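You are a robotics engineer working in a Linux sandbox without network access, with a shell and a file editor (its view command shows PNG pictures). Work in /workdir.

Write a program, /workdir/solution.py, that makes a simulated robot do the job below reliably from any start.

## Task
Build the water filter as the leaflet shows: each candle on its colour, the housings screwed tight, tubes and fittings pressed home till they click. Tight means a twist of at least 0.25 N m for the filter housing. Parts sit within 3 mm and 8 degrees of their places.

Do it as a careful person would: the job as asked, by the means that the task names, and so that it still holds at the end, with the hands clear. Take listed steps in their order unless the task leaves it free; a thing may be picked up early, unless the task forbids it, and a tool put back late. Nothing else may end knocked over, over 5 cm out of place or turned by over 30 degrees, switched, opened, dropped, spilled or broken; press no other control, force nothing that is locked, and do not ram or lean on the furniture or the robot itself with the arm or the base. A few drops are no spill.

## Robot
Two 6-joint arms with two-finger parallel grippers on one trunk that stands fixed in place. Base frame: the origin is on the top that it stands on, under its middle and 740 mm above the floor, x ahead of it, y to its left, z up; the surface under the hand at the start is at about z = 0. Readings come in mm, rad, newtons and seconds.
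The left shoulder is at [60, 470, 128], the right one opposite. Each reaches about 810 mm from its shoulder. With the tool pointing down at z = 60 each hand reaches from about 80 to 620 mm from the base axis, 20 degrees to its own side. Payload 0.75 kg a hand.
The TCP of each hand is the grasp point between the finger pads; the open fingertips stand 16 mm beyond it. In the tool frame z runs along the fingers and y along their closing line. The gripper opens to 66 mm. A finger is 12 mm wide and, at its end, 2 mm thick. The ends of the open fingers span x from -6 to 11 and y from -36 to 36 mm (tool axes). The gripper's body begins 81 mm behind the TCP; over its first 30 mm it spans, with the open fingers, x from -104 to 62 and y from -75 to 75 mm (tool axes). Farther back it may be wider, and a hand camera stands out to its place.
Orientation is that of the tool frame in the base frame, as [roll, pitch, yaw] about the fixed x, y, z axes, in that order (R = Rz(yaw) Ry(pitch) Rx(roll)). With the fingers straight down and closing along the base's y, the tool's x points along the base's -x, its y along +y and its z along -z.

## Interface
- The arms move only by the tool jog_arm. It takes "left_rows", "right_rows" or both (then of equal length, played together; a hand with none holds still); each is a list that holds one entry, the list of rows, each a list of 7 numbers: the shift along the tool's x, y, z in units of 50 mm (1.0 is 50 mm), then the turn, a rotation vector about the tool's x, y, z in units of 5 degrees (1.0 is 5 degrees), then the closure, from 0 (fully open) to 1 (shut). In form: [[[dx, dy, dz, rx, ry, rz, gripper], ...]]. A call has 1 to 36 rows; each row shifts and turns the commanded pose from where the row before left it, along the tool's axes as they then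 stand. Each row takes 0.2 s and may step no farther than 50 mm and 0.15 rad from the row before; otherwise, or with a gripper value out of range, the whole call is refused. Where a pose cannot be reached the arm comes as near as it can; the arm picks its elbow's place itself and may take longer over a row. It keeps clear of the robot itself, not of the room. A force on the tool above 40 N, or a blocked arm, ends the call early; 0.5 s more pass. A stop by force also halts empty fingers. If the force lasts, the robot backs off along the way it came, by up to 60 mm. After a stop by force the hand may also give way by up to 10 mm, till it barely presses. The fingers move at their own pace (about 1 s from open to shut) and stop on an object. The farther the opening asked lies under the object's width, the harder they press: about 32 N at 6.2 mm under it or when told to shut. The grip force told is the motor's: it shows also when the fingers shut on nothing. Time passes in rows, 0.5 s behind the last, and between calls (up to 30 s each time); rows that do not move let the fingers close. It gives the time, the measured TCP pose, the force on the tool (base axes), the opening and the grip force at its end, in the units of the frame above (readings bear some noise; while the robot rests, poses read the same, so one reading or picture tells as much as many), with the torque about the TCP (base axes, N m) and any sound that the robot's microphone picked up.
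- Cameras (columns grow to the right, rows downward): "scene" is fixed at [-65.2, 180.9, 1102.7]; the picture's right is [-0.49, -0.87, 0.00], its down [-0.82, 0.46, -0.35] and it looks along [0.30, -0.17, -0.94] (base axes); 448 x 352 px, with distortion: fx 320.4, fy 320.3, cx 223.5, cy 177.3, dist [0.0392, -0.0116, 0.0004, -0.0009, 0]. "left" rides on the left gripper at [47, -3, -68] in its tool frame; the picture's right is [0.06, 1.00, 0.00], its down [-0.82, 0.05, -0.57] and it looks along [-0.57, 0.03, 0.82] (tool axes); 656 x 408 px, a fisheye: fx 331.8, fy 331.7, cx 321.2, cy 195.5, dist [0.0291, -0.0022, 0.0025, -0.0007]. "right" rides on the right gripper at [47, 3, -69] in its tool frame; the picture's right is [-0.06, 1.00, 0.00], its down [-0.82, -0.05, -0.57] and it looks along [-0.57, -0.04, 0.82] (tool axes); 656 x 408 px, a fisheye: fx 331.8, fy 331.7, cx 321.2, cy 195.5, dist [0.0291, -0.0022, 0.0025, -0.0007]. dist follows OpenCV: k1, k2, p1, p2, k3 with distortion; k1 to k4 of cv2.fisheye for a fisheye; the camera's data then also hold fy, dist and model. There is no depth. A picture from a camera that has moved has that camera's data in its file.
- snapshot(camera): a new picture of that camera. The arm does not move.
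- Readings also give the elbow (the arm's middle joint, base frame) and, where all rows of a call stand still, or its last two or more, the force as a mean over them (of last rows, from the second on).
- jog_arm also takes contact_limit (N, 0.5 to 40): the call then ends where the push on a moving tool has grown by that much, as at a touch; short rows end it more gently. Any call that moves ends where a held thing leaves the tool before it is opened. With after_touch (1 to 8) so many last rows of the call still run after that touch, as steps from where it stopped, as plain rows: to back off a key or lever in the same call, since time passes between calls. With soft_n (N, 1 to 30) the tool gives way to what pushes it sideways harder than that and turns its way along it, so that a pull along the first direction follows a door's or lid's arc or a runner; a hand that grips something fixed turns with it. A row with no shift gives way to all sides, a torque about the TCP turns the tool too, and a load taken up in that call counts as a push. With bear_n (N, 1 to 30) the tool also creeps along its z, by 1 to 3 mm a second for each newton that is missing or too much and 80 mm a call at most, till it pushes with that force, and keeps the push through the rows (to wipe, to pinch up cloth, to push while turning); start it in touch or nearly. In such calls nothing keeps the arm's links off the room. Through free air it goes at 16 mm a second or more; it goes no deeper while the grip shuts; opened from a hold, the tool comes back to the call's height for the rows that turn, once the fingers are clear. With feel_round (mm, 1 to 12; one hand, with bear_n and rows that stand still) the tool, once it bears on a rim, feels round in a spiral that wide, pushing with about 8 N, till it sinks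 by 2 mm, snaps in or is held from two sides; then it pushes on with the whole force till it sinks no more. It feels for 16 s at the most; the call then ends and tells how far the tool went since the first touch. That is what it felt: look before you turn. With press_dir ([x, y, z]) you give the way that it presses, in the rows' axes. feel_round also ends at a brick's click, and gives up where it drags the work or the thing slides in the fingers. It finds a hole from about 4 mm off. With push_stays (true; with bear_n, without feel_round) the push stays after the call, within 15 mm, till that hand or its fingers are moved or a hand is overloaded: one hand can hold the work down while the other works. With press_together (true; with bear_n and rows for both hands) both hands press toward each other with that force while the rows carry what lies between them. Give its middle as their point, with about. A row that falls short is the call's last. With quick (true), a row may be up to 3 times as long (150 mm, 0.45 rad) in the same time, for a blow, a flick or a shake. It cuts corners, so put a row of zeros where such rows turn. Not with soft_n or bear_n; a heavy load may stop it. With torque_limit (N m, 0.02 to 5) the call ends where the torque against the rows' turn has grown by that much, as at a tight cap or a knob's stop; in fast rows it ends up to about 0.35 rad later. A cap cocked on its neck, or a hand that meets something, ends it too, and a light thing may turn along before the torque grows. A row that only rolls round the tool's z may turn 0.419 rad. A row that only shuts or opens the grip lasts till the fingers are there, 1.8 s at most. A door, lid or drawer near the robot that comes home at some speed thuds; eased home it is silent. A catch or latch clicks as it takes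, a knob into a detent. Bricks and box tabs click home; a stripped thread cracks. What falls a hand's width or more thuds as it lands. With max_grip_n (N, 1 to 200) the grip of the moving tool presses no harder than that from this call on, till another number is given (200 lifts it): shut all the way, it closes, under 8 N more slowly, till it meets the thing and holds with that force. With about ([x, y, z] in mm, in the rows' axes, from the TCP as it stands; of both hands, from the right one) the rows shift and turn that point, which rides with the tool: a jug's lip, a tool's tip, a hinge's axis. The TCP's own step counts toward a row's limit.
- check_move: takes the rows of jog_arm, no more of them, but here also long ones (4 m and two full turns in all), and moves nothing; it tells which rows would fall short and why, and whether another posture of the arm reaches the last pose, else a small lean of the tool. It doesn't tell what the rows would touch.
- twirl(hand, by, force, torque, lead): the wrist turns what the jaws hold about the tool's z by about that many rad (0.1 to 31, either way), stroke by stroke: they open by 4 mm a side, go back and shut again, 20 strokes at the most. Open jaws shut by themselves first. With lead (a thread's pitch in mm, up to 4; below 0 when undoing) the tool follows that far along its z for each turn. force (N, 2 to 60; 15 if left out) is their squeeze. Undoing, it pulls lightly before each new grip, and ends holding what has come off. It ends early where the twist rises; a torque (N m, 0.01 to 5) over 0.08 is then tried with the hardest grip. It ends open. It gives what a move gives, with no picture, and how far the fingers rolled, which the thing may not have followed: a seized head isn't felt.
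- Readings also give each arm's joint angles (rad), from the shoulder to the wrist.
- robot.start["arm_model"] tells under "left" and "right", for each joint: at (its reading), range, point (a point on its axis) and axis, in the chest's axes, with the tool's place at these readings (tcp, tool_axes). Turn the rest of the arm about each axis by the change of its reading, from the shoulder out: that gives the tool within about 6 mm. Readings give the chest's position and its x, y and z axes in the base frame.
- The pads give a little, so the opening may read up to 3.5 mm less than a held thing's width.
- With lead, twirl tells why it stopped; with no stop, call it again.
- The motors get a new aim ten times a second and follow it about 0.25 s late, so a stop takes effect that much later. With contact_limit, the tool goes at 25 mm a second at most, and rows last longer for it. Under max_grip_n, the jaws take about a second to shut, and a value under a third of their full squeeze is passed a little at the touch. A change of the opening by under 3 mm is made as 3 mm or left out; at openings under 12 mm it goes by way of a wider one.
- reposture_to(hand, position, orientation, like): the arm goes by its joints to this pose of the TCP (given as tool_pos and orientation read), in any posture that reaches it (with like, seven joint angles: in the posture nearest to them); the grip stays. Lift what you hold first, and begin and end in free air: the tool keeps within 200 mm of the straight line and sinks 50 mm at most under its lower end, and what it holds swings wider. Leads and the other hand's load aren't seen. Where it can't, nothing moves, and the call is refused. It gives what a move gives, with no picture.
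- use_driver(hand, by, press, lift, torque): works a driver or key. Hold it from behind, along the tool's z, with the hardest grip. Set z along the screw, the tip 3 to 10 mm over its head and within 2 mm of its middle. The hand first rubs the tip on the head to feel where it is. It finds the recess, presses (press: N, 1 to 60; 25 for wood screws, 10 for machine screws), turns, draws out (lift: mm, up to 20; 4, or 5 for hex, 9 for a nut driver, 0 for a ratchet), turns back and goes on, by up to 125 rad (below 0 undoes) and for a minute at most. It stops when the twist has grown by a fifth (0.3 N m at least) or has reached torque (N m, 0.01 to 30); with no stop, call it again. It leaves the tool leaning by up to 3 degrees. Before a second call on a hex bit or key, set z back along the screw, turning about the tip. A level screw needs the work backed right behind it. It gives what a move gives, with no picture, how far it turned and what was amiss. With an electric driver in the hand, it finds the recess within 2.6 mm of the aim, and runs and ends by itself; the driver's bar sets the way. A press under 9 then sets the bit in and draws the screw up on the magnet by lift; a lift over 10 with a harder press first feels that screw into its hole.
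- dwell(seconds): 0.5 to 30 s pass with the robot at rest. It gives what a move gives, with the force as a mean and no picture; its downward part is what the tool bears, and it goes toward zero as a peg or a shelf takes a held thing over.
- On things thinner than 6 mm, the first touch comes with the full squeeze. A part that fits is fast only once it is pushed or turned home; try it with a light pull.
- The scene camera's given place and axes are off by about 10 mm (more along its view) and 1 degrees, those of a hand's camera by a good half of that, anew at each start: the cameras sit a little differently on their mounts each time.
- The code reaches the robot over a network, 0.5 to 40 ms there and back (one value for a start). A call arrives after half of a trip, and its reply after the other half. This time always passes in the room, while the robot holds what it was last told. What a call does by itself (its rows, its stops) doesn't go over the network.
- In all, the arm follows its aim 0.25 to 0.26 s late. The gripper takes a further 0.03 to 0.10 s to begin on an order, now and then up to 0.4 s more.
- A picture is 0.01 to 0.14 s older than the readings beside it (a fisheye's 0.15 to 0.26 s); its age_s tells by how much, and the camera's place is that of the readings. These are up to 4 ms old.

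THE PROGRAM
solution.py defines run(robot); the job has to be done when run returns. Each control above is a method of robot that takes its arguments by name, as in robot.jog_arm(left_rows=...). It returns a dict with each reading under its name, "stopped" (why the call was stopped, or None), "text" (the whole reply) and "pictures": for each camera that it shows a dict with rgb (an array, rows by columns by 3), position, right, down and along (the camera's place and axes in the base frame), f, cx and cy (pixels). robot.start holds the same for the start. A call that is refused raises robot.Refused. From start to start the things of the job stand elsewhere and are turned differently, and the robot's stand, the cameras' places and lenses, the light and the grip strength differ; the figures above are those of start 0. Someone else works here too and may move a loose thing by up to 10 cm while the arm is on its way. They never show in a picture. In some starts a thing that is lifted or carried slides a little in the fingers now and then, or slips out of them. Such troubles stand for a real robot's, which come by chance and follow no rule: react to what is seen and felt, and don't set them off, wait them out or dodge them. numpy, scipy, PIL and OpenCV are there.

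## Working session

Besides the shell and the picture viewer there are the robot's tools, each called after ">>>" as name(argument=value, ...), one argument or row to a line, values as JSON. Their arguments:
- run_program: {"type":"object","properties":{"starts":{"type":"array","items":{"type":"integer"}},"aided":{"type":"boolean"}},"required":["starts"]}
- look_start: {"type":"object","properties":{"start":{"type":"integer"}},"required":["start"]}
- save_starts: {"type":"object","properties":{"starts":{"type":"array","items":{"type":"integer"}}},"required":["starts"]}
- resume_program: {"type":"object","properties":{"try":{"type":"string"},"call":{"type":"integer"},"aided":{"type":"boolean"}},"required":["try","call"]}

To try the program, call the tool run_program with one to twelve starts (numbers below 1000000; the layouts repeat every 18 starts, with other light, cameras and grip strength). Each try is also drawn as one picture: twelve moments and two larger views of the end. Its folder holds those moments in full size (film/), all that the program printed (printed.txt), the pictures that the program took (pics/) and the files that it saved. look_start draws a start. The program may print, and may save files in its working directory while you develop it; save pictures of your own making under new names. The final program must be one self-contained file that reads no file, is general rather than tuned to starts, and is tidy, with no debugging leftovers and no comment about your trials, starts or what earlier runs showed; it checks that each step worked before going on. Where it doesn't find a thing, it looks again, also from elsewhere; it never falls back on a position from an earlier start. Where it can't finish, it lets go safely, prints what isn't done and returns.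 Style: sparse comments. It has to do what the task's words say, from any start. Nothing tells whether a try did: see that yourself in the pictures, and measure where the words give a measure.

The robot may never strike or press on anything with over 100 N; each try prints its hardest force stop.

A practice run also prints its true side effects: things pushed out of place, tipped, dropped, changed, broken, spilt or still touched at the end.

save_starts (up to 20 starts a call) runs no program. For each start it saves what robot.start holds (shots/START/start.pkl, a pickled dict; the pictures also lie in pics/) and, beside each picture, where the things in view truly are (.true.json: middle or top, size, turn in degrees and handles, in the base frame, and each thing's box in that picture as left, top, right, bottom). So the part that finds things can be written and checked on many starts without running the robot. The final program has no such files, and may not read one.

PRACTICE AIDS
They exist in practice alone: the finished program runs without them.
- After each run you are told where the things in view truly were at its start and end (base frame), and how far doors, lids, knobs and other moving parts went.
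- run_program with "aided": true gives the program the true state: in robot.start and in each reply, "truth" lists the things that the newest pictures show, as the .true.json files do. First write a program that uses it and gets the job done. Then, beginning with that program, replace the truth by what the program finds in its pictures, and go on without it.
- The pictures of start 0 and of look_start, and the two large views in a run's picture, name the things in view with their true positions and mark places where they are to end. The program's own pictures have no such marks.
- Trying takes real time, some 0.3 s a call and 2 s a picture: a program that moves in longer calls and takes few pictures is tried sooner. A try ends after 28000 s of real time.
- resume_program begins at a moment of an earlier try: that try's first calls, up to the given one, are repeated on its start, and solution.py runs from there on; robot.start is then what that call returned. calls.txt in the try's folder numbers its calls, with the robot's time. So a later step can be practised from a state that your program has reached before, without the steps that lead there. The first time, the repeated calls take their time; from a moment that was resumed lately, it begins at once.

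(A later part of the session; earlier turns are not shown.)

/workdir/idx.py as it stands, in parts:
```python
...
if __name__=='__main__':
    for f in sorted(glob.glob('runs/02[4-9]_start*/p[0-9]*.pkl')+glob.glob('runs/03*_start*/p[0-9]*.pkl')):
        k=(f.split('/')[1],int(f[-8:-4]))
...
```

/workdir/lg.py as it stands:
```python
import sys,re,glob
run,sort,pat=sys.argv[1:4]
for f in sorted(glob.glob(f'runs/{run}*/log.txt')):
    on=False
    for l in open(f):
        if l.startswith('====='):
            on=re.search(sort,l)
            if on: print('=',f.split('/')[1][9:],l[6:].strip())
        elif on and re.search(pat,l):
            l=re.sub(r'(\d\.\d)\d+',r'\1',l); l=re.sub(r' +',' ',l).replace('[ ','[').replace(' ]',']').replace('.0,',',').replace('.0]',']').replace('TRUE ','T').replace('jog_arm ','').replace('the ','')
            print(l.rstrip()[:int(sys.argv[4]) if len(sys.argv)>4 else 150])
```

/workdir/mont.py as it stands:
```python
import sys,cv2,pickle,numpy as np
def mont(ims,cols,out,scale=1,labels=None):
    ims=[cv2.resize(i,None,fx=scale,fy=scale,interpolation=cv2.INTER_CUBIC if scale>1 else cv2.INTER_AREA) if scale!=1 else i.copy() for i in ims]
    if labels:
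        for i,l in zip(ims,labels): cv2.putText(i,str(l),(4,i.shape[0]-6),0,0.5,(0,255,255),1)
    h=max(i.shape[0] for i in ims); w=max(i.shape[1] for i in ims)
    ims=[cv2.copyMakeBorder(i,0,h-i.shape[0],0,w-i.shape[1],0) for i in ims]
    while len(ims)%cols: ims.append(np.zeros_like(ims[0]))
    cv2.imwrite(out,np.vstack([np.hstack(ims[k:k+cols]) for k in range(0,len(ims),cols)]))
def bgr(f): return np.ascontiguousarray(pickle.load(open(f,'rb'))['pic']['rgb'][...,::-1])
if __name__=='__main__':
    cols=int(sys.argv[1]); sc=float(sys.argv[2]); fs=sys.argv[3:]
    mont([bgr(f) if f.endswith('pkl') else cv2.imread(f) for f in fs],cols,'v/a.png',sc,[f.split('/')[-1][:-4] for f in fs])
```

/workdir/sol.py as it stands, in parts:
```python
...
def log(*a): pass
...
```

>>> run_program(
  starts=[15,16,17,18,19,20,22,25,29,30,32,36],
  aided=true,
)

```text
start 15: the program ran to its end; ended at 1392 s after 1110 calls; force stops 3, the hardest at 51 N; side effects: none; picture: runs/027_start15/film.png
truly, at the start (base frame, mm): sealing ring middle [284.0, -464.0, 18.0], turned -85.0 degrees; sediment candle middle [392.0, -55.0, 38.0], turned -88.0 degrees; candle bung middle [173.0, -570.0, 14.0], turned -85.0 degrees; sealing ring middle [372.0, -455.0, 18.0], turned -85.0 degrees; carbon candle middle [458.0, 15.0, 38.0], turned -79.0 degrees; candle bung middle [231.0, -565.0, 14.0], turned -85.0 degrees; sealing ring middle [459.0, -447.0, 18.0], turned -85.0 degrees; mineral candle middle [453.0, -42.0, 38.0], turned -90.0 degrees; candle bung middle [289.0, -560.0, 14.0], turned -85.0 degrees; filter housing middle [404.0, -179.0, 50.0], turned -85.0 degrees; filter housing middle [415.0, -257.0, 50.0], turned -96.0 degrees; filter housing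 middle [457.0, -345.0, 50.0], turned -74.0 degrees; link tube middle [260.0, 119.0, 32.0], turned -87.0 degrees; link tube middle [310.0, 121.0, 32.0], turned -87.0 degrees; inlet elbow middle [404.0, 110.0, 25.0], turned -87.0 degrees; pressure gauge middle [366.0, 150.0, 26.0], turned -87.0 degrees
truly, at the end (base frame, mm): sealing ring middle [321.0, -277.0, 32.0], turned -59.0 degrees; sediment candle middle [309.0, -97.0, 82.0], turned -90.0 degrees; candle bung middle [310.0, -97.0, 120.0], turned -159.0 degrees; sealing ring middle [310.0, -98.0, 32.0], turned -22.0 degrees; carbon candle middle [315.0, -187.0, 82.0], turned -121.0 degrees; candle bung middle [315.0, -187.0, 121.0], turned -98.0 degrees; sealing ring middle [316.0, -187.0, 32.0], turned -43.0 degrees; mineral candle middle [321.0, -277.0, 82.0], turned -102.0 degrees; candle bung middle [320.0, -277.0, 120.0], turned -113.0 degrees; filter housing middle [310.0, -98.0, 84.0], turned -115.0 degrees; filter housing middle [315.0, -187.0, 84.0], turned -83.0 degrees; filter housing middle [321.0, -277.0, 84.0], turned -46.0 degrees; link tube middle [246.0, -147.0, 57.0], turned -87.0 degrees; link tube middle [251.0, -237.0, 57.0], turned -86.0 degrees; inlet elbow middle [322.0, -42.0, 38.0], turned -36.0 degrees; pressure gauge middle [241.0, -72.0, 51.0], turned -89.0 degrees

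start 16: the program ran to its end; ended at 1320 s after 1014 calls; force stops 0; side effects: none; picture: runs/027_start16/film.png
truly, at the start (base frame, mm): sealing ring middle [255.0, -443.0, 18.0], turned -91.0 degrees; sediment candle middle [393.0, -94.0, 38.0], turned -79.0 degrees; candle bung middle [245.0, -544.0, 14.0], turned -95.0 degrees; sealing ring middle [343.0, -444.0, 18.0], turned -91.0 degrees; carbon candle middle [472.0, -22.0, 38.0], turned -93.0 degrees; candle bung middle [303.0, -549.0, 14.0], turned -95.0 degrees; sealing ring middle [431.0, -445.0, 18.0], turned -91.0 degrees; mineral candle middle [405.0, -26.0, 38.0], turned -86.0 degrees; candle bung middle [361.0, -554.0, 14.0], turned -95.0 degrees; filter housing middle [465.0, -173.0, 50.0], turned -92.0 degrees; filter housing middle [483.0, -256.0, 50.0], turned -82.0 degrees; filter housing middle [456.0, -342.0, 50.0], turned -93.0 degrees; link tube middle [277.0, 146.0, 32.0], turned -93.0 degrees; link tube middle [327.0, 144.0, 32.0], turned -93.0 degrees; inlet elbow middle [419.0, 123.0, 25.0], turned -93.0 degrees; pressure gauge middle [385.0, 167.0, 26.0], turned -93.0 degrees
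truly, at the end (base frame, mm): sealing ring middle [321.0, -259.0, 32.0], turned -60.0 degrees; sediment candle middle [320.0, -79.0, 82.0], turned -60.0 degrees; candle bung middle [320.0, -79.0, 121.0], turned -15.0 degrees; sealing ring middle [321.0, -169.0, 32.0], turned -38.0 degrees; carbon candle middle [320.0, -169.0, 82.0], turned -94.0 degrees; candle bung middle [320.0, -169.0, 120.0], turned -85.0 degrees; sealing ring middle [320.0, -79.0, 32.0], turned -46.0 degrees; mineral candle middle [321.0, -259.0, 82.0], turned -116.0 degrees; candle bung middle [321.0, -258.0, 120.0], turned -135.0 degrees; filter housing middle [320.0, -79.0, 84.0], turned -100.0 degrees; filter housing middle [321.0, -169.0, 84.0], turned -72.0 degrees; filter housing middle [321.0, -259.0, 84.0], turned -68.0 degrees; link tube middle [254.0, -125.0, 57.0], turned -90.0 degrees; link tube middle [254.0, -215.0, 57.0], turned -90.0 degrees; inlet elbow middle [320.0, -14.0, 51.0], turned -90.0 degrees; pressure gauge middle [253.0, -49.0, 51.0], turned -91.0 degrees

start 17: the program ran to its end; ended at 1464 s after 1030 calls; force stops 1, the hardest at 40 N; side effects: none; picture: runs/027_start17/film.png
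truly, at the start (base frame, mm): sealing ring middle [287.0, -469.0, 18.0], turned -91.0 degrees; sediment candle middle [381.0, -118.0, 38.0], turned -94.0 degrees; candle bung middle [228.0, -582.0, 14.0], turned -74.0 degrees; sealing ring middle [375.0, -470.0, 18.0], turned -91.0 degrees; carbon candle middle [280.0, 29.0, 38.0], turned -111.0 degrees; candle bung middle [283.0, -566.0, 14.0], turned -74.0 degrees; sealing ring middle [463.0, -471.0, 18.0], turned -91.0 degrees; mineral candle middle [410.0, -55.0, 38.0], turned -81.0 degrees; candle bung middle [339.0, -549.0, 14.0], turned -74.0 degrees; filter housing middle [405.0, -196.0, 50.0], turned -84.0 degrees; filter housing middle [401.0, -295.0, 50.0], turned -96.0 degrees; filter housing middle [416.0, -381.0, 50.0], turned -88.0 degrees; link tube middle [289.0, 118.0, 32.0], turned -83.0 degrees; link tube middle [339.0, 124.0, 32.0], turned -83.0 degrees; inlet elbow middle [433.0, 118.0, 25.0], turned -83.0 degrees; pressure gauge middle [392.0, 156.0, 26.0], turned -83.0 degrees
truly, at the end (base frame, mm): sealing ring middle [305.0, -189.0, 32.0], turned -42.0 degrees; sediment candle middle [300.0, -99.0, 82.0], turned -87.0 degrees; candle bung middle [300.0, -99.0, 120.0], turned 4.0 degrees; sealing ring middle [309.0, -279.0, 32.0], turned -44.0 degrees; carbon candle middle [304.0, -189.0, 82.0], turned -136.0 degrees; candle bung middle [281.0, -566.0, 14.0], turned -75.0 degrees; sealing ring middle [300.0, -99.0, 32.0], turned -29.0 degrees; mineral candle middle [308.0, -279.0, 82.0], turned -77.0 degrees; candle bung middle [308.0, -279.0, 121.0], turned -102.0 degrees; filter housing middle [304.0, -189.0, 84.0], turned -83.0 degrees; filter housing middle [309.0, -279.0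, 84.0], turned -82.0 degrees; filter housing middle [376.0, -418.0, 50.0], turned -91.0 degrees; link tube middle [277.0, 118.0, 32.0], turned -86.0 degrees; link tube middle [240.0, -238.0, 57.0], turned -87.0 degrees; inlet elbow middle [297.0, -34.0, 51.0], turned -88.0 degrees; pressure gauge middle [232.0, -72.0, 51.0], turned -89.0 degrees

start 18: the program ran to its end; ended at 2300 s after 1294 calls; force stops 0; side effects: none; picture: runs/027_start18/film.png
truly, at the start (base frame, mm): sealing ring middle [234.0, -460.0, 18.0], turned -86.0 degrees; sediment candle middle [420.0, -96.0, 38.0], turned -89.0 degrees; candle bung middle [254.0, -550.0, 14.0], turned -95.0 degrees; sealing ring middle [322.0, -454.0, 18.0], turned -86.0 degrees; carbon candle middle [335.0, 37.0, 38.0], turned -95.0 degrees; candle bung middle [312.0, -555.0, 14.0], turned -95.0 degrees; sealing ring middle [410.0, -448.0, 18.0], turned -86.0 degrees; mineral candle middle [388.0, -42.0, 38.0], turned -80.0 degrees; candle bung middle [370.0, -560.0, 14.0], turned -95.0 degrees; filter housing middle [407.0, -197.0, 50.0], turned -83.0 degrees; filter housing middle [408.0, -272.0, 50.0], turned -85.0 degrees; filter housing middle [414.0, -374.0, 50.0], turned -91.0 degrees; link tube middle [216.0, 143.0, 32.0], turned -93.0 degrees; link tube middle [266.0, 140.0, 32.0], turned -93.0 degrees; inlet elbow middle [358.0, 119.0, 25.0], turned -93.0 degrees; pressure gauge middle [324.0, 163.0, 26.0], turned -93.0 degrees
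truly, at the end (base frame, mm): sealing ring middle [315.0, -260.0, 32.0], turned -60.0 degrees; sediment candle middle [307.0, -81.0, 82.0], turned -108.0 degrees; candle bung middle [307.0, -82.0, 120.0], turned -3.0 degrees; sealing ring middle [311.0, -170.0, 32.0], turned -68.0 degrees; carbon candle middle [311.0, -170.0, 82.0], turned -102.0 degrees; candle bung middle [311.0, -170.0, 120.0], turned -89.0 degrees; sealing ring middle [307.0, -80.0, 32.0], turned -28.0 degrees; mineral candle middle [315.0, -260.0, 82.0], turned -94.0 degrees; candle bung middle [315.0, -261.0, 120.0], turned -108.0 degrees; filter housing middle [311.0, -170.0, 84.0], turned 155.0 degrees; filter housing middle [316.0, -260.0, 84.0], turned -72.0 degrees; filter housing middle [307.0, -81.0, 84.0], turned -44.0 degrees; link tube middle [242.0, -129.0, 57.0], turned -88.0 degrees; link tube middle [247.0, -219.0, 57.0], turned -87.0 degrees; inlet elbow middle [304.0, -16.0, 51.0], turned -87.0 degrees; pressure gauge middle [239.0, -54.0, 51.0], turned -87.0 degrees

start 19: the program ran to its end; ended at 1291 s after 1014 calls; force stops 0; side effects: none; picture: runs/027_start19/film.png
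truly, at the start (base frame, mm): sealing ring middle [227.0, -451.0, 18.0], turned -86.0 degrees; sediment candle middle [394.0, -105.0, 38.0], turned -78.0 degrees; candle bung middle [177.0, -569.0, 14.0], turned -71.0 degrees; sealing ring middle [315.0, -445.0, 18.0], turned -86.0 degrees; carbon candle middle [457.0, -18.0, 38.0], turned -93.0 degrees; candle bung middle [232.0, -551.0, 14.0], turned -71.0 degrees; sealing ring middle [403.0, -438.0, 18.0], turned -86.0 degrees; mineral candle middle [373.0, -31.0, 38.0], turned -73.0 degrees; candle bung middle [287.0, -532.0, 14.0], turned -71.0 degrees; filter housing middle [425.0, -173.0, 50.0], turned -96.0 degrees; filter housing middle [394.0, -261.0, 50.0], turned -88.0 degrees; filter housing middle [442.0, -354.0, 50.0], turned -91.0 degrees; link tube middle [124.0, 121.0, 32.0], turned -92.0 degrees; link tube middle [174.0, 120.0, 32.0], turned -92.0 degrees; inlet elbow middle [266.0, 100.0, 25.0], turned -92.0 degrees; pressure gauge middle [231.0, 144.0, 26.0], turned -92.0 degrees
truly, at the end (base frame, mm): sealing ring middle [295.0, -261.0, 32.0], turned -42.0 degrees; sediment candle middle [284.0, -82.0, 82.0], turned -106.0 degrees; candle bung middle [284.0, -81.0, 120.0], turned -142.0 degrees; sealing ring middle [289.0, -172.0, 32.0], turned -41.0 degrees; carbon candle middle [289.0, -172.0, 82.0], turned -100.0 degrees; candle bung middle [290.0, -171.0, 120.0], turned -81.0 degrees; sealing ring middle [284.0, -82.0, 32.0], turned -32.0 degrees; mineral candle middle [295.0, -261.0, 82.0], turned -84.0 degrees; candle bung middle [295.0, -261.0, 120.0], turned -101.0 degrees; filter housing middle [295.0, -262.0, 84.0], turned -98.0 degrees; filter housing middle [284.0, -82.0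, 84.0], turned -58.0 degrees; filter housing middle [289.0, -172.0, 84.0], turned -67.0 degrees; link tube middle [220.0, -132.0, 57.0], turned -86.0 degrees; link tube middle [230.0, -207.0, 35.0], turned -105.0 degrees; inlet elbow middle [280.0, -17.0, 51.0], turned -87.0 degrees; pressure gauge middle [215.0, -56.0, 51.0], turned -88.0 degrees

start 20: the program ran to its end; ended at 1229 s after 977 calls; force stops 0; side effects: none; picture: runs/027_start20/film.png
truly, at the start (base frame, mm): sealing ring middle [286.0, -446.0, 18.0], turned -87.0 degrees; sediment candle middle [396.0, -102.0, 38.0], turned -88.0 degrees; candle bung middle [189.0, -528.0, 14.0], turned -90.0 degrees; sealing ring middle [374.0, -441.0, 18.0], turned -87.0 degrees; carbon candle middle [379.0, 38.0, 38.0], turned -84.0 degrees; candle bung middle [247.0, -528.0, 14.0], turned -90.0 degrees; sealing ring middle [462.0, -437.0, 18.0], turned -87.0 degrees; mineral candle middle [372.0, -43.0, 38.0], turned -68.0 degrees; candle bung middle [305.0, -528.0, 14.0], turned -90.0 degrees; filter housing middle [396.0, -170.0, 50.0], turned -101.0 degrees; filter housing middle [400.0, -270.0, 50.0], turned -81.0 degrees; filter housing middle [397.0, -358.0, 50.0], turned -88.0 degrees; link tube middle [117.0, 96.0, 32.0], turned -97.0 degrees; link tube middle [166.0, 90.0, 32.0], turned -97.0 degrees; inlet elbow middle [257.0, 63.0, 25.0], turned -97.0 degrees; pressure gauge middle [226.0, 109.0, 26.0], turned -97.0 degrees
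truly, at the end (base frame, mm): sealing ring middle [292.0, -255.0, 32.0], turned -59.0 degrees; sediment candle middle [283.0, -76.0, 82.0], turned -99.0 degrees; candle bung middle [283.0, -75.0, 120.0], turned 47.0 degrees; sealing ring middle [283.0, -75.0, 32.0], turned -62.0 degrees; carbon candle middle [287.0, -164.0, 82.0], turned -100.0 degrees; candle bung middle [287.0, -164.0, 120.0], turned -99.0 degrees; sealing ring middle [287.0, -165.0, 32.0], turned -48.0 degrees; mineral candle middle [292.0, -255.0, 82.0], turned -81.0 degrees; candle bung middle [292.0, -254.0, 120.0], turned -84.0 degrees; filter housing middle [287.0, -165.0, 84.0], turned 126.0 degrees; filter housing middle [283.0, -75.0, 84.0], turned -66.0 degrees; filter housing middle [291.0, -255.0, 84.0], turned -60.0 degrees; link tube middle [218.0, -124.0, 57.0], turned -87.0 degrees; link tube middle [222.0, -214.0, 57.0], turned -87.0 degrees; inlet elbow middle [279.0, -10.0, 51.0], turned -84.0 degrees; pressure gauge middle [214.0, -49.0, 51.0], turned -89.0 degrees

start 22: the program ran to its end; ended at 1353 s after 1101 calls; force stops 0; side effects: none; picture: runs/027_start22/film.png
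truly, at the start (base frame, mm): sealing ring middle [240.0, -451.0, 18.0], turned -97.0 degrees; sediment candle middle [389.0, -117.0, 38.0], turned -97.0 degrees; candle bung middle [164.0, -557.0, 14.0], turned -94.0 degrees; sealing ring middle [328.0, -461.0, 18.0], turned -97.0 degrees; carbon candle middle [378.0, 23.0, 38.0], turned -95.0 degrees; candle bung middle [222.0, -562.0, 14.0], turned -94.0 degrees; sealing ring middle [415.0, -472.0, 18.0], turned -97.0 degrees; mineral candle middle [423.0, -37.0, 38.0], turned -102.0 degrees; candle bung middle [280.0, -566.0, 14.0], turned -94.0 degrees; filter housing middle [408.0, -197.0, 50.0], turned -85.0 degrees; filter housing middle [405.0, -275.0, 50.0], turned -98.0 degrees; filter housing middle [451.0, -357.0, 50.0], turned -88.0 degrees; link tube middle [231.0, 116.0, 32.0], turned -87.0 degrees; link tube middle [281.0, 119.0, 32.0], turned -87.0 degrees; inlet elbow middle [374.0, 107.0, 25.0], turned -87.0 degrees; pressure gauge middle [336.0, 148.0, 26.0], turned -87.0 degrees
truly, at the end (base frame, mm): sealing ring middle [304.0, -264.0, 32.0], turned -59.0 degrees; sediment candle middle [302.0, -84.0, 82.0], turned -110.0 degrees; candle bung middle [302.0, -84.0, 120.0], turned 173.0 degrees; sealing ring middle [328.0, -448.0, 17.0], turned -89.0 degrees; carbon candle middle [303.0, -174.0, 82.0], turned -95.0 degrees; candle bung middle [303.0, -173.0, 121.0], turned -115.0 degrees; sealing ring middle [303.0, -84.0, 32.0], turned -43.0 degrees; mineral candle middle [303.0, -264.0, 82.0], turned -104.0 degrees; candle bung middle [304.0, -263.0, 120.0], turned -124.0 degrees; filter housing middle [303.0, -84.0, 84.0], turned -90.0 degrees; filter housing middle [303.0, -174.0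, 84.0], turned -86.0 degrees; filter housing middle [304.0, -264.0, 84.0], turned -47.0 degrees; link tube middle [236.0, -130.0, 57.0], turned -89.0 degrees; link tube middle [237.0, -220.0, 57.0], turned -89.0 degrees; inlet elbow middle [302.0, -19.0, 51.0], turned -84.0 degrees; pressure gauge middle [235.0, -54.0, 51.0], turned -88.0 degrees

start 25: the program ran to its end; ended at 1314 s after 1062 calls; force stops 0; side effects: none; picture: runs/027_start25/film.png
truly, at the start (base frame, mm): sealing ring middle [255.0, -472.0, 18.0], turned -94.0 degrees; sediment candle middle [434.0, -120.0, 38.0], turned -97.0 degrees; candle bung middle [235.0, -553.0, 14.0], turned -91.0 degrees; sealing ring middle [343.0, -479.0, 18.0], turned -94.0 degrees; carbon candle middle [416.0, 15.0, 38.0], turned -101.0 degrees; candle bung middle [293.0, -554.0, 14.0], turned -91.0 degrees; sealing ring middle [430.0, -485.0, 18.0], turned -94.0 degrees; mineral candle middle [420.0, -56.0, 38.0], turned -114.0 degrees; candle bung middle [351.0, -555.0, 14.0], turned -91.0 degrees; filter housing middle [431.0, -192.0, 50.0], turned -86.0 degrees; filter housing middle [428.0, -268.0, 50.0], turned -92.0 degrees; filter housing middle [404.0, -389.0, 50.0], turned -119.0 degrees; link tube middle [272.0, 102.0, 32.0], turned -88.0 degrees; link tube middle [322.0, 104.0, 32.0], turned -88.0 degrees; inlet elbow middle [416.0, 91.0, 25.0], turned -88.0 degrees; filter spout middle [464.0, 119.0, 87.0], turned 92.0 degrees
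truly, at the end (base frame, mm): sealing ring middle [303.0, -268.0, 32.0], turned -62.0 degrees; sediment candle middle [305.0, -88.0, 82.0], turned -113.0 degrees; candle bung middle [305.0, -88.0, 121.0], turned -36.0 degrees; sealing ring middle [304.0, -88.0, 32.0], turned -45.0 degrees; carbon candle middle [304.0, -178.0, 82.0], turned -114.0 degrees; candle bung middle [304.0, -178.0, 121.0], turned -94.0 degrees; sealing ring middle [304.0, -179.0, 32.0], turned -30.0 degrees; mineral candle middle [303.0, -268.0, 82.0], turned -114.0 degrees; candle bung middle [304.0, -269.0, 120.0], turned -103.0 degrees; filter housing middle [304.0, -88.0, 84.0], turned -90.0 degrees; filter housing middle [304.0, -178.0, 84.0], turned -74.0 degrees; filter housing middle [303.0, -268.0, 84.0], turned -93.0 degrees; link tube middle [237.0, -134.0, 57.0], turned -90.0 degrees; link tube middle [237.0, -224.0, 57.0], turned -90.0 degrees; inlet elbow middle [305.0, -23.0, 51.0], turned -89.0 degrees; pressure gauge middle [238.0, -58.0, 51.0], turned -93.0 degrees

start 29: the program ran to its end; ended at 1352 s after 1008 calls; force stops 0; side effects: none; picture: runs/027_start29/film.png
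truly, at the start (base frame, mm): sealing ring middle [240.0, -486.0, 18.0], turned -89.0 degrees; sediment candle middle [408.0, -134.0, 38.0], turned -90.0 degrees; candle bung middle [245.0, -592.0, 14.0], turned -73.0 degrees; sealing ring middle [328.0, -484.0, 18.0], turned -89.0 degrees; carbon candle middle [451.0, 17.0, 38.0], turned -80.0 degrees; candle bung middle [301.0, -575.0, 14.0], turned -73.0 degrees; sealing ring middle [416.0, -482.0, 18.0], turned -89.0 degrees; mineral candle middle [418.0, -57.0, 38.0], turned -98.0 degrees; candle bung middle [356.0, -559.0, 14.0], turned -73.0 degrees; filter housing middle [418.0, -217.0, 50.0], turned -81.0 degrees; filter housing middle [419.0, -302.0, 50.0], turned -75.0 degrees; filter housing middle [395.0, -400.0, 50.0], turned -87.0 degrees; link tube middle [230.0, 117.0, 32.0], turned -87.0 degrees; link tube middle [280.0, 120.0, 32.0], turned -87.0 degrees; inlet elbow middle [373.0, 109.0, 25.0], turned -87.0 degrees; pressure gauge middle [335.0, 149.0, 26.0], turned -87.0 degrees
truly, at the end (base frame, mm): sealing ring middle [298.0, -291.0, 32.0], turned -44.0 degrees; sediment candle middle [296.0, -110.0, 82.0], turned -89.0 degrees; candle bung middle [296.0, -111.0, 120.0], turned -145.0 degrees; sealing ring middle [298.0, -201.0, 32.0], turned -31.0 degrees; carbon candle middle [297.0, -200.0, 82.0], turned -93.0 degrees; candle bung middle [297.0, -200.0, 120.0], turned -89.0 degrees; sealing ring middle [296.0, -111.0, 32.0], turned -15.0 degrees; mineral candle middle [299.0, -290.0, 82.0], turned -112.0 degrees; candle bung middle [299.0, -290.0, 120.0], turned -95.0 degrees; filter housing middle [296.0, -110.0, 84.0], turned -73.0 degrees; filter housing middle [299.0, -290.0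, 84.0], turned -60.0 degrees; filter housing middle [298.0, -200.0, 84.0], turned -62.0 degrees; link tube middle [230.0, -157.0, 57.0], turned -89.0 degrees; link tube middle [231.0, -247.0, 57.0], turned -89.0 degrees; inlet elbow middle [296.0, -45.0, 51.0], turned -89.0 degrees; pressure gauge middle [229.0, -81.0, 51.0], turned -92.0 degrees

start 30: the program ran to its end; ended at 598 s after 500 calls; force stops 0; side effects: wf housing2 is still touched; picture: runs/027_start30/film.png
truly, at the start (base frame, mm): sealing ring middle [236.0, -454.0, 18.0], turned -87.0 degrees; sediment candle middle [405.0, -103.0, 38.0], turned -87.0 degrees; candle bung middle [260.0, -570.0, 14.0], turned -89.0 degrees; sealing ring middle [324.0, -450.0, 18.0], turned -87.0 degrees; carbon candle middle [404.0, 56.0, 38.0], turned -97.0 degrees; candle bung middle [318.0, -569.0, 14.0], turned -89.0 degrees; sealing ring middle [412.0, -446.0, 18.0], turned -87.0 degrees; mineral candle middle [408.0, -22.0, 38.0], turned -83.0 degrees; candle bung middle [376.0, -568.0, 14.0], turned -89.0 degrees; filter housing middle [413.0, -180.0, 50.0], turned -92.0 degrees; filter housing middle [398.0, -275.0, 50.0], turned -87.0 degrees; filter housing middle [407.0, -361.0, 50.0], turned -87.0 degrees; link tube middle [124.0, 68.0, 32.0], turned -80.0 degrees; link tube middle [173.0, 77.0, 32.0], turned -80.0 degrees; inlet elbow middle [268.0, 77.0, 25.0], turned -80.0 degrees; pressure gauge middle [225.0, 112.0, 26.0], turned -80.0 degrees
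truly, at the end (base frame, mm): sealing ring middle [312.0, -386.0, 2.0], turned 87.0 degrees; sediment candle middle [450.0, -142.0, 19.0], turned 57.0 degrees; candle bung middle [239.0, -358.0, 10.0], turned 38.0 degrees; sealing ring middle [366.0, -447.0, 18.0], turned -173.0 degrees; carbon candle middle [401.0, -98.0, 18.0], turned -17.0 degrees; candle bung middle [371.0, -324.0, 9.0], turned -57.0 degrees; sealing ring middle [335.0, -360.0, 20.0], turned -166.0 degrees; mineral candle middle [371.0, -209.0, 18.0], turned -180.0 degrees; candle bung middle [290.0, -503.0, 9.0], turned -139.0 degrees; filter housing middle [473.0, -292.0, 28.0], turned 160.0 degrees; filter housing middle [418.0, -386.0, 28.0], turned 117.0 degrees; filter housing middle [194.0, -484.0, 37.0], turned -178.0 degrees; link tube middle [153.0, -231.0, 5.0], turned -27.0 degrees; link tube middle [174.0, -137.0, 5.0], turned 38.0 degrees; inlet elbow middle [175.0, 279.0, 8.0], turned -120.0 degrees; pressure gauge middle [215.0, 53.0, 35.0], turned -81.0 degrees

start 32: the program ran to its end; ended at 589 s after 497 calls; force stops 0; side effects: none; picture: runs/027_start32/film.png
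truly, at the start (base frame, mm): sealing ring middle [361.0, -456.0, 18.0], turned -86.0 degrees; sediment candle middle [405.0, -112.0, 38.0], turned -89.0 degrees; candle bung middle [199.0, -556.0, 14.0], turned -90.0 degrees; sealing ring middle [448.0, -449.0, 18.0], turned -86.0 degrees; carbon candle middle [446.0, -37.0, 38.0], turned -56.0 degrees; candle bung middle [257.0, -556.0, 14.0], turned -90.0 degrees; sealing ring middle [536.0, -443.0, 18.0], turned -86.0 degrees; mineral candle middle [460.0, -101.0, 38.0], turned -77.0 degrees; candle bung middle [315.0, -557.0, 14.0], turned -90.0 degrees; filter housing middle [412.0, -184.0, 50.0], turned -108.0 degrees; filter housing middle [436.0, -280.0, 50.0], turned -101.0 degrees; filter housing middle [440.0, -359.0, 50.0], turned -89.0 degrees; link tube middle [122.0, 101.0, 32.0], turned -95.0 degrees; link tube middle [171.0, 96.0, 32.0], turned -95.0 degrees; inlet elbow middle [263.0, 72.0, 25.0], turned -95.0 degrees; pressure gauge middle [230.0, 117.0, 26.0], turned -95.0 degrees
truly, at the end (base frame, mm): sealing ring middle [358.0, -347.0, 20.0], turned -66.0 degrees; sediment candle middle [385.0, -104.0, 38.0], turned -83.0 degrees; candle bung middle [313.0, -422.0, 9.0], turned 117.0 degrees; sealing ring middle [419.0, -383.0, 2.0], turned -78.0 degrees; carbon candle middle [404.0, -41.0, 19.0], turned -31.0 degrees; candle bung middle [274.0, -424.0, 10.0], turned -128.0 degrees; sealing ring middle [358.0, -337.0, 20.0], turned -118.0 degrees; mineral candle middle [384.0, -143.0, 38.0], turned 52.0 degrees; candle bung middle [352.0, -600.0, 9.0], turned -122.0 degrees; filter housing middle [415.0, -183.0, 50.0], turned -114.0 degrees; filter housing middle [438.0, -283.0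, 50.0], turned -102.0 degrees; filter housing middle [519.0, -482.0, 38.0], turned -179.0 degrees; link tube middle [205.0, -104.0, 20.0], turned 32.0 degrees; link tube middle [189.0, -130.0, 10.0], turned -36.0 degrees; inlet elbow middle [218.0, 118.0, 29.0], turned 87.0 degrees; pressure gauge middle [223.0, 91.0, 35.0], turned -96.0 degrees

start 36: the program ran to its end; ended at 570 s after 502 calls; force stops 0; side effects: none; picture: runs/027_start36/film.png
truly, at the start (base frame, mm): sealing ring middle [234.0, -460.0, 18.0], turned -86.0 degrees; sediment candle middle [420.0, -96.0, 38.0], turned -89.0 degrees; candle bung middle [254.0, -550.0, 14.0], turned -95.0 degrees; sealing ring middle [322.0, -454.0, 18.0], turned -86.0 degrees; carbon candle middle [335.0, 37.0, 38.0], turned -95.0 degrees; candle bung middle [312.0, -555.0, 14.0], turned -95.0 degrees; sealing ring middle [409.0, -448.0, 18.0], turned -86.0 degrees; mineral candle middle [388.0, -42.0, 38.0], turned -81.0 degrees; candle bung middle [370.0, -560.0, 14.0], turned -95.0 degrees; filter housing middle [407.0, -197.0, 50.0], turned -83.0 degrees; filter housing middle [408.0, -273.0, 50.0], turned -85.0 degrees; filter housing middle [414.0, -374.0, 50.0], turned -91.0 degrees; link tube middle [216.0, 143.0, 32.0], turned -93.0 degrees; link tube middle [266.0, 140.0, 32.0], turned -93.0 degrees; inlet elbow middle [358.0, 118.0, 25.0], turned -93.0 degrees; pressure gauge middle [324.0, 162.0, 26.0], turned -93.0 degrees
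truly, at the end (base frame, mm): sealing ring middle [313.0, -346.0, 26.0], turned -25.0 degrees; sediment candle middle [481.0, -153.0, 19.0], turned 172.0 degrees; candle bung middle [296.0, -405.0, 10.0], turned -154.0 degrees; sealing ring middle [368.0, -408.0, 7.0], turned -106.0 degrees; carbon candle middle [335.0, -27.0, 68.0], turned -97.0 degrees; candle bung middle [527.0, -600.0, 12.0], turned -69.0 degrees; sealing ring middle [367.0, -350.0, 18.0], turned 98.0 degrees; mineral candle middle [388.0, -43.0, 38.0], turned -81.0 degrees; candle bung middle [362.0, -559.0, 14.0], turned -95.0 degrees; filter housing middle [432.0, -140.0, 28.0], turned -96.0 degrees; filter housing middle [366.0, -285.0, 56.0], turned -95.0 degrees; filter housing middle [440.0, -278.0, 28.0], turned -159.0 degrees; link tube middle [269.0, 48.0, 5.0], turned 138.0 degrees; link tube middle [293.0, 38.0, 9.0], turned 60.0 degrees; inlet elbow middle [317.0, 41.0, 22.0], turned -49.0 degrees; pressure gauge middle [319.0, 23.0, 21.0], turned 99.0 degrees
```

```bash
cd /workdir; mv src_026 src_027; sed -i "s/runs\/03\*_start/runs\/0[3-9]*_start/" idx.py; python3 idx.py; cat > tr.py <<'EOF'
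import sys,re,glob
for f in sorted(glob.glob(f'runs/{sys.argv[1]}*/log.txt')):
    out=[]; cur=''
    for l in open(f):
        if l.startswith('====='): cur=re.sub(r'[\d. ]+$','',l[6:].strip())
        m=re.match(r' ?(TROUBLE|FAILED|END| ?#\d+ .*left the tool)(.*)',l)
        if m: out.append('%s:%s'%(cur,(l.strip().replace('TROUBLE ','') if 'left the tool' not in l else l.split()[0]+' SLIP').replace('the ','')[:60]))
    print(f.split('/')[1][9:],' | '.join(out))
EOF
python3 tr.py '027_start[12]'
```

```text
3383
15 elbow:958 hand does not get to elbow | elbow:972 hand does not get to elbow | elbow:987 hand does not get to elbow | elbow:FAILED install ('elbow',) elbow could not be fitted | spout:1044 spout is not where it was | spout:1058 spout is not in fingers | spout:1071 spout is not where it was | spout:FAILED install ('spout',) spout could not be fitted | knob:END 1110 1392.1
16 fetch spout:819 a pose is out of reach | spout:949 spout is not where it was | spout:961 spout is not where it was | spout:973 spout is not where it was | spout:FAILED install ('spout',) spout could not be fitted | knob:END 1014 1320.4
17 bung:342 bung is not where it was | bung:354 bung is not where it was | bung:366 bung is not where it was | bung:378 bung is not where it was | bung:FAILED install ('bung',) bung could not be fitted | housing:419 housing is not where it was | housing:440 head is not where it was | housing:448 head is not where it was | housing:456 head is not where it was | housing:FAILED install ('housing',) housing could not be fitted | tube:700 head is not where it was | tube:709 head is not where it was | tube:718 head is not where it was | tube:727 head is not where it was | tube:FAILED install ('tube',) tube could not be fitted | fetch spout:810 there is no clear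 way for right arm | spout:919 spout does not go in | spout:989 a pose is out of reach | spout:FAILED install ('spout',) Traceback (most recent call last): | knob:END 1030 1463.9
18 housing:623 housing does not come tight | housing:723 housing does not come tight | housing:832 housing does not come tight | housing:938 housing does not come tight | housing:FAILED install ('housing',) housing could not be fitted | knob:1248 knob is not where it was | knob:END 1294 2299.8
19 tube:733 tube is not in fingers | tube:758 tube is not where it was | tube:776 tube is not where it was | tube:788 tube is not where it was | tube:FAILED install ('tube',) tube could not be fitted | knob:END 1014 1291.4
20 knob:END 977 1229.1
22 ring:118 right arm met something on its way | ring:165 no ring is found | ring:195 no ring is found | ring:225 no ring is found | ring:FAILED install ('ring',) ring could not be fitted | knob:END 1101 1352.9
25 spout:990 spout is not where it was | spout:1002 spout is not where it was | spout:1014 spout is not where it was | spout:FAILED install ('spout',) spout could not be fitted | knob:END 1062 1313.9
29 spout:942 spout is not where it was | spout:954 spout is not where it was | spout:968 spout is not in fingers | spout:FAILED install ('spout',) spout could not be fitted | knob:END 1008 1352.0
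```

```bash
cd /workdir && python3 lg.py '027_start[12]' 'spout' '^ (confirm|at |width|over|in |felt|seen|AFTER|TROUBLE|turn)' 100 | head -130
```

```text
= 15 fetch spout 831
 turn spout 65 0
 at [-0.1 -0.3 0.0 -0.0 -0.1 -0.2]
 width 8.1 29.6
 confirm 849 [-6. -2.3 -1.0 -1.7 1.9 -0.4] 63 93
 at [-1.4 -0.6 -1.7 -0.4 0.8 0.4]
 width 7.8 29.5
= 15 spout 992 1215.2
 over 1005 [-0. 0.2 21.9 -0.0 0.0 -0.1]
 in [-0.4 0.2 14.9 -0.0 0.1 0.1] [2. -0.7 3.7]
 in [-0.4 -1.1 14.9 -0.3 0.1 -0] [1.5 -0.5 11.4]
 felt [5.5 -3.6 10.7 -0.9 -0.8 0.5] [-3.6 -2.6 8.6]
 seen [4.2 -3.5 11.6 -0.3 0.7 0.6]
 over 1019 [-0.3 -0.4 22.0 0.1 0.2 -0.]
 in [-0.5 -0.4 15.2 -0.0 -0.0 -0] [1.9 0.7 2.4]
 in [-1.3 2.1 10.5 0.2 0.1 0.1] [0.8 0.7 2.]
 seen [-2.4 2.8 10.5 0.9 1.2 0]
 AFTER spout 1035 [1.2 -1.0 8.8 1.5 1.8 0.] 13 36
 confirm 1038 [-0.1 6.2 0.2 0.3 -0.3 -7.1] 24 92
 turn spout 0 0
 TROUBLE 1044 spout is not where it was
 confirm 1050 [-5.4 1.4 0.2 -0.3 2.3 11.6] 33 94
 turn spout 0 0
 at [-0.3 0.0 -0.5 -0.3 0.1 0.1]
 width 0.0 23.4
 TROUBLE 1058 spout is not in fingers
 confirm 1065 [-2.5 5.2 -0.0 -0.6 0.3 -3.3] 18 94
 turn spout 0 0
 TROUBLE 1071 spout is not where it was
= 16 fetch spout 804
 turn spout 65 0
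 at [0.5 -0.1 0.2 -0.1 0.0 -0]
 width 8.1 32.8
 TROUBLE 819 a pose is out of reach
= 16 fetch spout 822
 confirm 825 [-2.7 -0.1 0.0 -0.5 0.4 -2.1] 64 87
 turn spout 0 0
 at [0.7 -0.5 -0.5 0.2 0.0 0.1]
 width 8.1 32.8
= 16 spout 872 1122.7
 over 885 [-0.0 1.5 21.2 0.4 -0.1 -0]
 in [-0.2 -0.7 17.6 -0.2 0.1 -0] [1.8 0.7 3.8]
 felt [2.9 -2.3 13.0 -1.0 -0.6 1.1] [-3.8 -1.4 12.2]
 seen [4.1 -2.6 15.8 -0.5 0.2 1]
 over 900 [0.0 -0.2 21.2 0.1 0.1 -0.2]
 in [0.1 0.8 15.9 0.0 0.0 0.3] [0. 1.8 1.5]
 in [-0.2 -0.4 15.8 -0.7 -0.0 -0.1] [1.2 -0.5 12.4]
 felt [-2.7 -6.2 -4.5 -1.9 -1.7 0.3] [2.4 0.3 1.6]
 seen [-2.7 -6.2 -4.5 -1.9 -1.7 0.3]
 over 920 [0.2 0.0 21.7 -0.1 0.0 -0.3]
 in [-1.1 1.2 16.9 0.1 0.6 -0.3] [1.4 0.4 2.6]
 in [0.6 -0.6 11.2 -0.3 -0.2 -0] [1. -0.3 3.1]
 seen [-2.3 0.6 12.3 -0.1 -0.1 0.1]
 AFTER spout 940 [0.2 0.2 5.3 -3.4 1.4 0] 24 35
 confirm 943 [-0.0 5.9 -0.6 1.7 -1.6 -1.8] 51 102
 turn spout 0 0
 TROUBLE 949 spout is not where it was
 confirm 955 [0.3 -0.5 0.0 0.2 2.0 0.7] 43 102
 turn spout 0 0
 TROUBLE 961 spout is not where it was
 confirm 967 [1.4 0.4 -0.1 0.7 -0.9 -1.2] 39 102
 turn spout 0 0
 TROUBLE 973 spout is not where it was
= 17 fetch spout 782
 turn spout 45 15
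 at [0.2 -0.7 -0.0 0.3 -0.0 0.1]
 width 8.1 33.0
 confirm 800 [-3.5 2.7 -0.0 -1.0 1.0 -2.1] 48 88
 at [0.8 -0.6 -0.5 0.3 -0.0 -0.3]
 width 8.1 32.8
 TROUBLE 810 there is no clear way for right arm
= 17 fetch spout 812
= 17 spout 850 1176.3
 over 857 [-0.3 -0.0 20.9 0.2 -0.2 -0.]
 in [-2.0 -0.4 18.2 -0.4 0.4 0] [5.9 1. 11.9]
 felt [-3.2 -1.4 16.1 -1.5 0.3 -0.3] [4.5 3.8 12.4]
 seen [-2.2 -1.8 17.6 -1.8 0.0 -0.3]
 over 876 [-0.6 1.0 20.7 0.2 0.1 -0.3]
 in [-0.0 0.0 17.3 -0.0 -0.2 -0.3] [2.4 -1.3 6.7]
 in [1.3 -0.7 17.0 -0.5 -0.4 0.1] [3.8 -1. 19.6]
 felt [1.5 -1.2 15.9 -1.6 -0.5 2.1] [1.5 2.3 10.4]
 seen [1.2 -1.0 16.9 -1.5 -0.2 2]
 over 896 [0.7 -0.6 21.0 0.0 -0.5 0]
 in [0.2 -0.8 17.7 -0.2 -0.1 0.3] [2.5 0.9 8.7]
 felt [0.8 -1.1 16.8 -1.8 -0.5 0.8] [5.3 2.9 11.4]
 seen [0.5 -1.3 17.4 -1.8 -0.0 0.9]
 over 911 [0.1 0.0 21.5 -0.1 -0.5 -0.]
 in [-1.3 0.6 17.6 -0.0 0.2 0] [2.8 -0.7 8.7]
 felt [-9.0 -2.7 -1.2 -0.4 -0.4 0.7] [2. 1.1 0.9]
 seen [-9.0 -2.6 -1.2 -0.4 -0.4 0.7]
 TROUBLE 919 spout does not go in
 over 927 [-0.4 0.0 22.3 0.0 -0.4 -0.2]
 in [1.3 -0.4 17.3 -0.5 -0.5 0.1] [5.6 0.3 12.2]
 in [1.4 -0.2 17.2 -0.2 -0.6 -0.1] [-0.1 -2.1 19.2]
 felt [3.6 -0.4 16.2 -0.7 -2.3 0.5] [-2.1 1.3 9.1]
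 seen [-4.3 1.7 18.6 1.9 8.0 0.5]
 over 943 [0.1 -0.1 21.3 0.1 -0.4 -0.1]
 in [-0.3 -0.8 18.4 -0.5 0.1 0.1] [3.6 0.3 9.]
 felt [4.2 -1.3 17.5 -1.8 -1.0 1.2] [6.7 4. 10.2]
 seen [-1.9 0.1 18.5 0.0 7.0 1.2]
 over 960 [2.0 0.8 14.3 0.0 -1.4 -0.1]
 in [-0.8 -0.0 23.3 -0.3 0.5 -0.2] [9.8 1.6 -4.2]
 felt [-7.5 0.0 18.9 0.1 1.8 0.] [-6.4 -1.9 9.4]
 seen [-7.6 0.0 18.9 0.1 1.8 -0]
 over 974 [-0.1 0.3 21.3 -0.0 -0.2 -0]
 in [-0.0 0.4 15.9 0.0 -0.1 0] [2. 0.3 4.2]
 in [-0.2 0.2 11.8 0.1 -0.0 -0.1] [1. -1. 5.]
 seen [-0.5 0.2 11.7 0.2 0.2 -0.1]
 TROUBLE 989 a pose is out of reach
= 18 fetch spout 1130
 turn spout 65 0
 at [-0.5 -0.5 0.2 -0.0 0.5 0]
 width 8.1 32.6
 confirm 1149 [-4.7 -1.8 -0.0 -0.5 1.2 2.1] 77 91
 at [-0.6 -0.6 0.1 -0.2 -0.8 -0]
 width 8.1 32.6
= 18 spout 1213 2207.6
 over 1224 [0.1 0.3 22.3 0.1 0.0 -0]
 in [-1.3 0.1 16.6 0. 0.3 0] [1.4 -0.2 3.5]
 in [-0.7 -2.2 16.2 -0.5 0.0 -0.1] [0.8 -1. 11.8]
 felt [1.4 -2.5 0.1 -0.8 -0.1 -0.1] [1.2 -0.2 1.9]
 seen [2.2 -2.8 0.7 -1.1 -0.5 -0.1]
 AFTER snap 1238
= 19 fetch spout 867
 turn spout 45 0
 at [0.1 -0.2 0.3 -0.1 -0.1 0]
 width 8.2 33.3
 confirm 885 [-2.2 2.8 -0.2 0.3 1.1 0.2] 73 94
 at [-0.2 -0.5 0.1 -0.0 0.3 -0.1]
 width 8.2 33.1
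```

```bash
cd /workdir && python3 lg.py '027_start[12][0-9]' '= spout' '^ (press|down|AFTER)' 90 | awk '/^=/{n=0} {print}' | grep -v 'press \(12\|16\|24\|31\)' | head -70; ls runs/027_start16/p08[2-9]* runs/027_start16/p09[0-5]* | sed 's/.*p0//;s/.pkl//' | tr '\n' ' '; python3 off.py 027_start16 2 825 831 874 892 940 949
```

```text
= 15 spout 992 1215.2
 down [0.2 -0.0 4.3 -0.3 0.2 -0.1] [0.4 -0.1 2.3]
 down [0.4 -0.3 1.4 0.3 -0.1 -0] [-7.5 -2.1 0.1]
 press 20 [-1.2 6.3 -7.9 2.2 0.0 0.6] [0.6 -0.9 17.5]
 AFTER spout 1035 [1.2 -1.0 8.8 1.5 1.8 0.] 13 36
= 16 spout 872 1122.7
 down [-0.1 0.8 6.1 0.2 0.1 -0] [2.7 -0.8 2.6]
 down [-0.0 -0.0 1.8 0.1 0.0 -0] [2. -1.3 3.2]
 press 20 [-2.4 0.4 -2.5 0.2 0.5 -0] [-1.8 -0.6 18.3]
 press 28 [-1.9 1.1 -3.0 0.5 0.7 0.1] [2.4 0.7 26.3]
 press 34 [-1.8 1.1 -3.4 0.6 0.7 0.2] [-5.7 -1.8 34.1]
 press 36 [-1.3 1.7 -3.9 0.8 0.6 0.2] [0.3 0.3 35.2]
 AFTER spout 940 [0.2 0.2 5.3 -3.4 1.4 0] 24 35
= 17 spout 850 1176.3
 down [-0.2 0.4 11.4 0.4 0.1 0] [2.1 -0.2 18.6]
 press 20 [-2.2 3.1 6.0 3.4 1.9 0.5] [-4.8 0.6 21.6]
 press 28 [-2.2 3.1 5.9 3.4 1.9 0.5] [0.5 -0.5 26.6]
 press 34 [-2.3 3.0 5.6 3.5 2.0 0.6] [-0.6 -0.6 33.7]
 press 36 [-2.3 3.0 5.5 3.6 2.1 0.7] [-3. 0.8 36.3]
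= 18 spout 1213 2207.6
 press 20 [3.0 -1.1 -1.8 -0.5 -0.4 0.1] [-4.4 -0.3 17.2] snap
 AFTER snap 1238
= 19 spout 954 1210.9
 down [0.8 0.0 3.3 0.0 -0.2 -0.1] [1.6 -0.3 3.8]
 press 20 [0.5 1.0 0.7 0.2 -0.0 0.1] [-1.3 -0.1 16.5] snap
 AFTER snap 972
= 20 spout 911 1140.9
 press 20 [2.3 -1.2 -1.2 -0.4 -0.0 -0.7] [-0.5 0.4 18.3] snap
 AFTER snap 934
= 22 spout 1040 1285.3
 down [-0.3 -0.0 3.6 -0.0 0.0 0.6] [1.2 -0.1 3.7]
 press 20 [-1.3 1.1 1.4 0.2 0.3 0.4] [-1.8 -0.6 18.1] snap
 AFTER snap 1059
= 25 spout 934 1132.4
 down [-1.4 -0.0 7.7 -0.1 0.2 -0] [2.7 -2. 3.5]
 down [1. -0.2 -0.7 0.1 -0.3 -0] [1.9 -0.3 3.9]
 press 20 [1.6 -0.2 -2.6 0.5 -0.1 0.4] [-2. 0.6 17.]
 press 28 [2.7 1.4 -8.3 1.3 0.2 1] [-4. -0.8 29.8]
 press 34 [2.6 1.7 -8.5 1.5 0.3 1.2] [-2.4 0.1 31.5]
 press 36 [2.9 2.3 -9.0 1.7 0.4 1.5] [-1.9 0.9 36.9]
 AFTER spout 981 [-0.2 -0.9 12.1 0.2 -0.1 -0.] 12 36
= 29 spout 855 1119.3
 down [-0.0 -0.6 7.8 -0.0 0.1 0] [1.1 0.8 3.3]
 down [-0.3 0.6 1.1 -0.2 0.0 -0] [0.7 1.9 3.6]
 press 20 [-3.2 1.9 -4.3 0.2 0.7 -0.6] [-2.6 -1.9 20.4]
 press 28 [-3.3 2.1 -4.6 0.2 0.7 -0.6] [-2.4 0. 30.4]
 press 34 [-3.2 2.2 -5.0 0.3 0.6 -0.5] [-1.6 0.4 32.7]
 press 36 [0.0 1.6 -6.6 0.5 0.2 -0.2] [0.4 1.4 31.6]
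 AFTER spout 936 [0.5 5.2 2.0 -1.7 0.9 0] 17 36
825 829 832 839 842 845 855 862 877 892 896 908 912 924 940 943 946 949 955 958 Traceback (most recent call last):
  File "/workdir/off.py", line 47, in <module>
    mont([show(P(sys.argv[1],int(n))) for n in sys.argv[3:]],int(sys.argv[2]),'/workdir/v/a.png')
               ~^^^^^^^^^^^^^^^^^^^^
  File "/workdir/off.py", line 9, in P
    d=load(glob.glob(f'/workdir/runs/{run}*/p{n:04d}.pkl')[0]); p=Picture(d['data'],d['tool'],d['mount'],d['width']); p.q=d['q']; p.truth=d['truth']; p.side=d['side']; p.n=n; p.mask_fingers(); return p
           ~~~~~~~~~~~~~~~~~~~~~~~~~~~~~~~~~~~~~~~~~~~~~~~^^^
IndexError: list index out of range
```

```bash
cd /workdir && python3 off.py 027_start16 2 825 832 877 924 940 949
```

```text
(no output)
```

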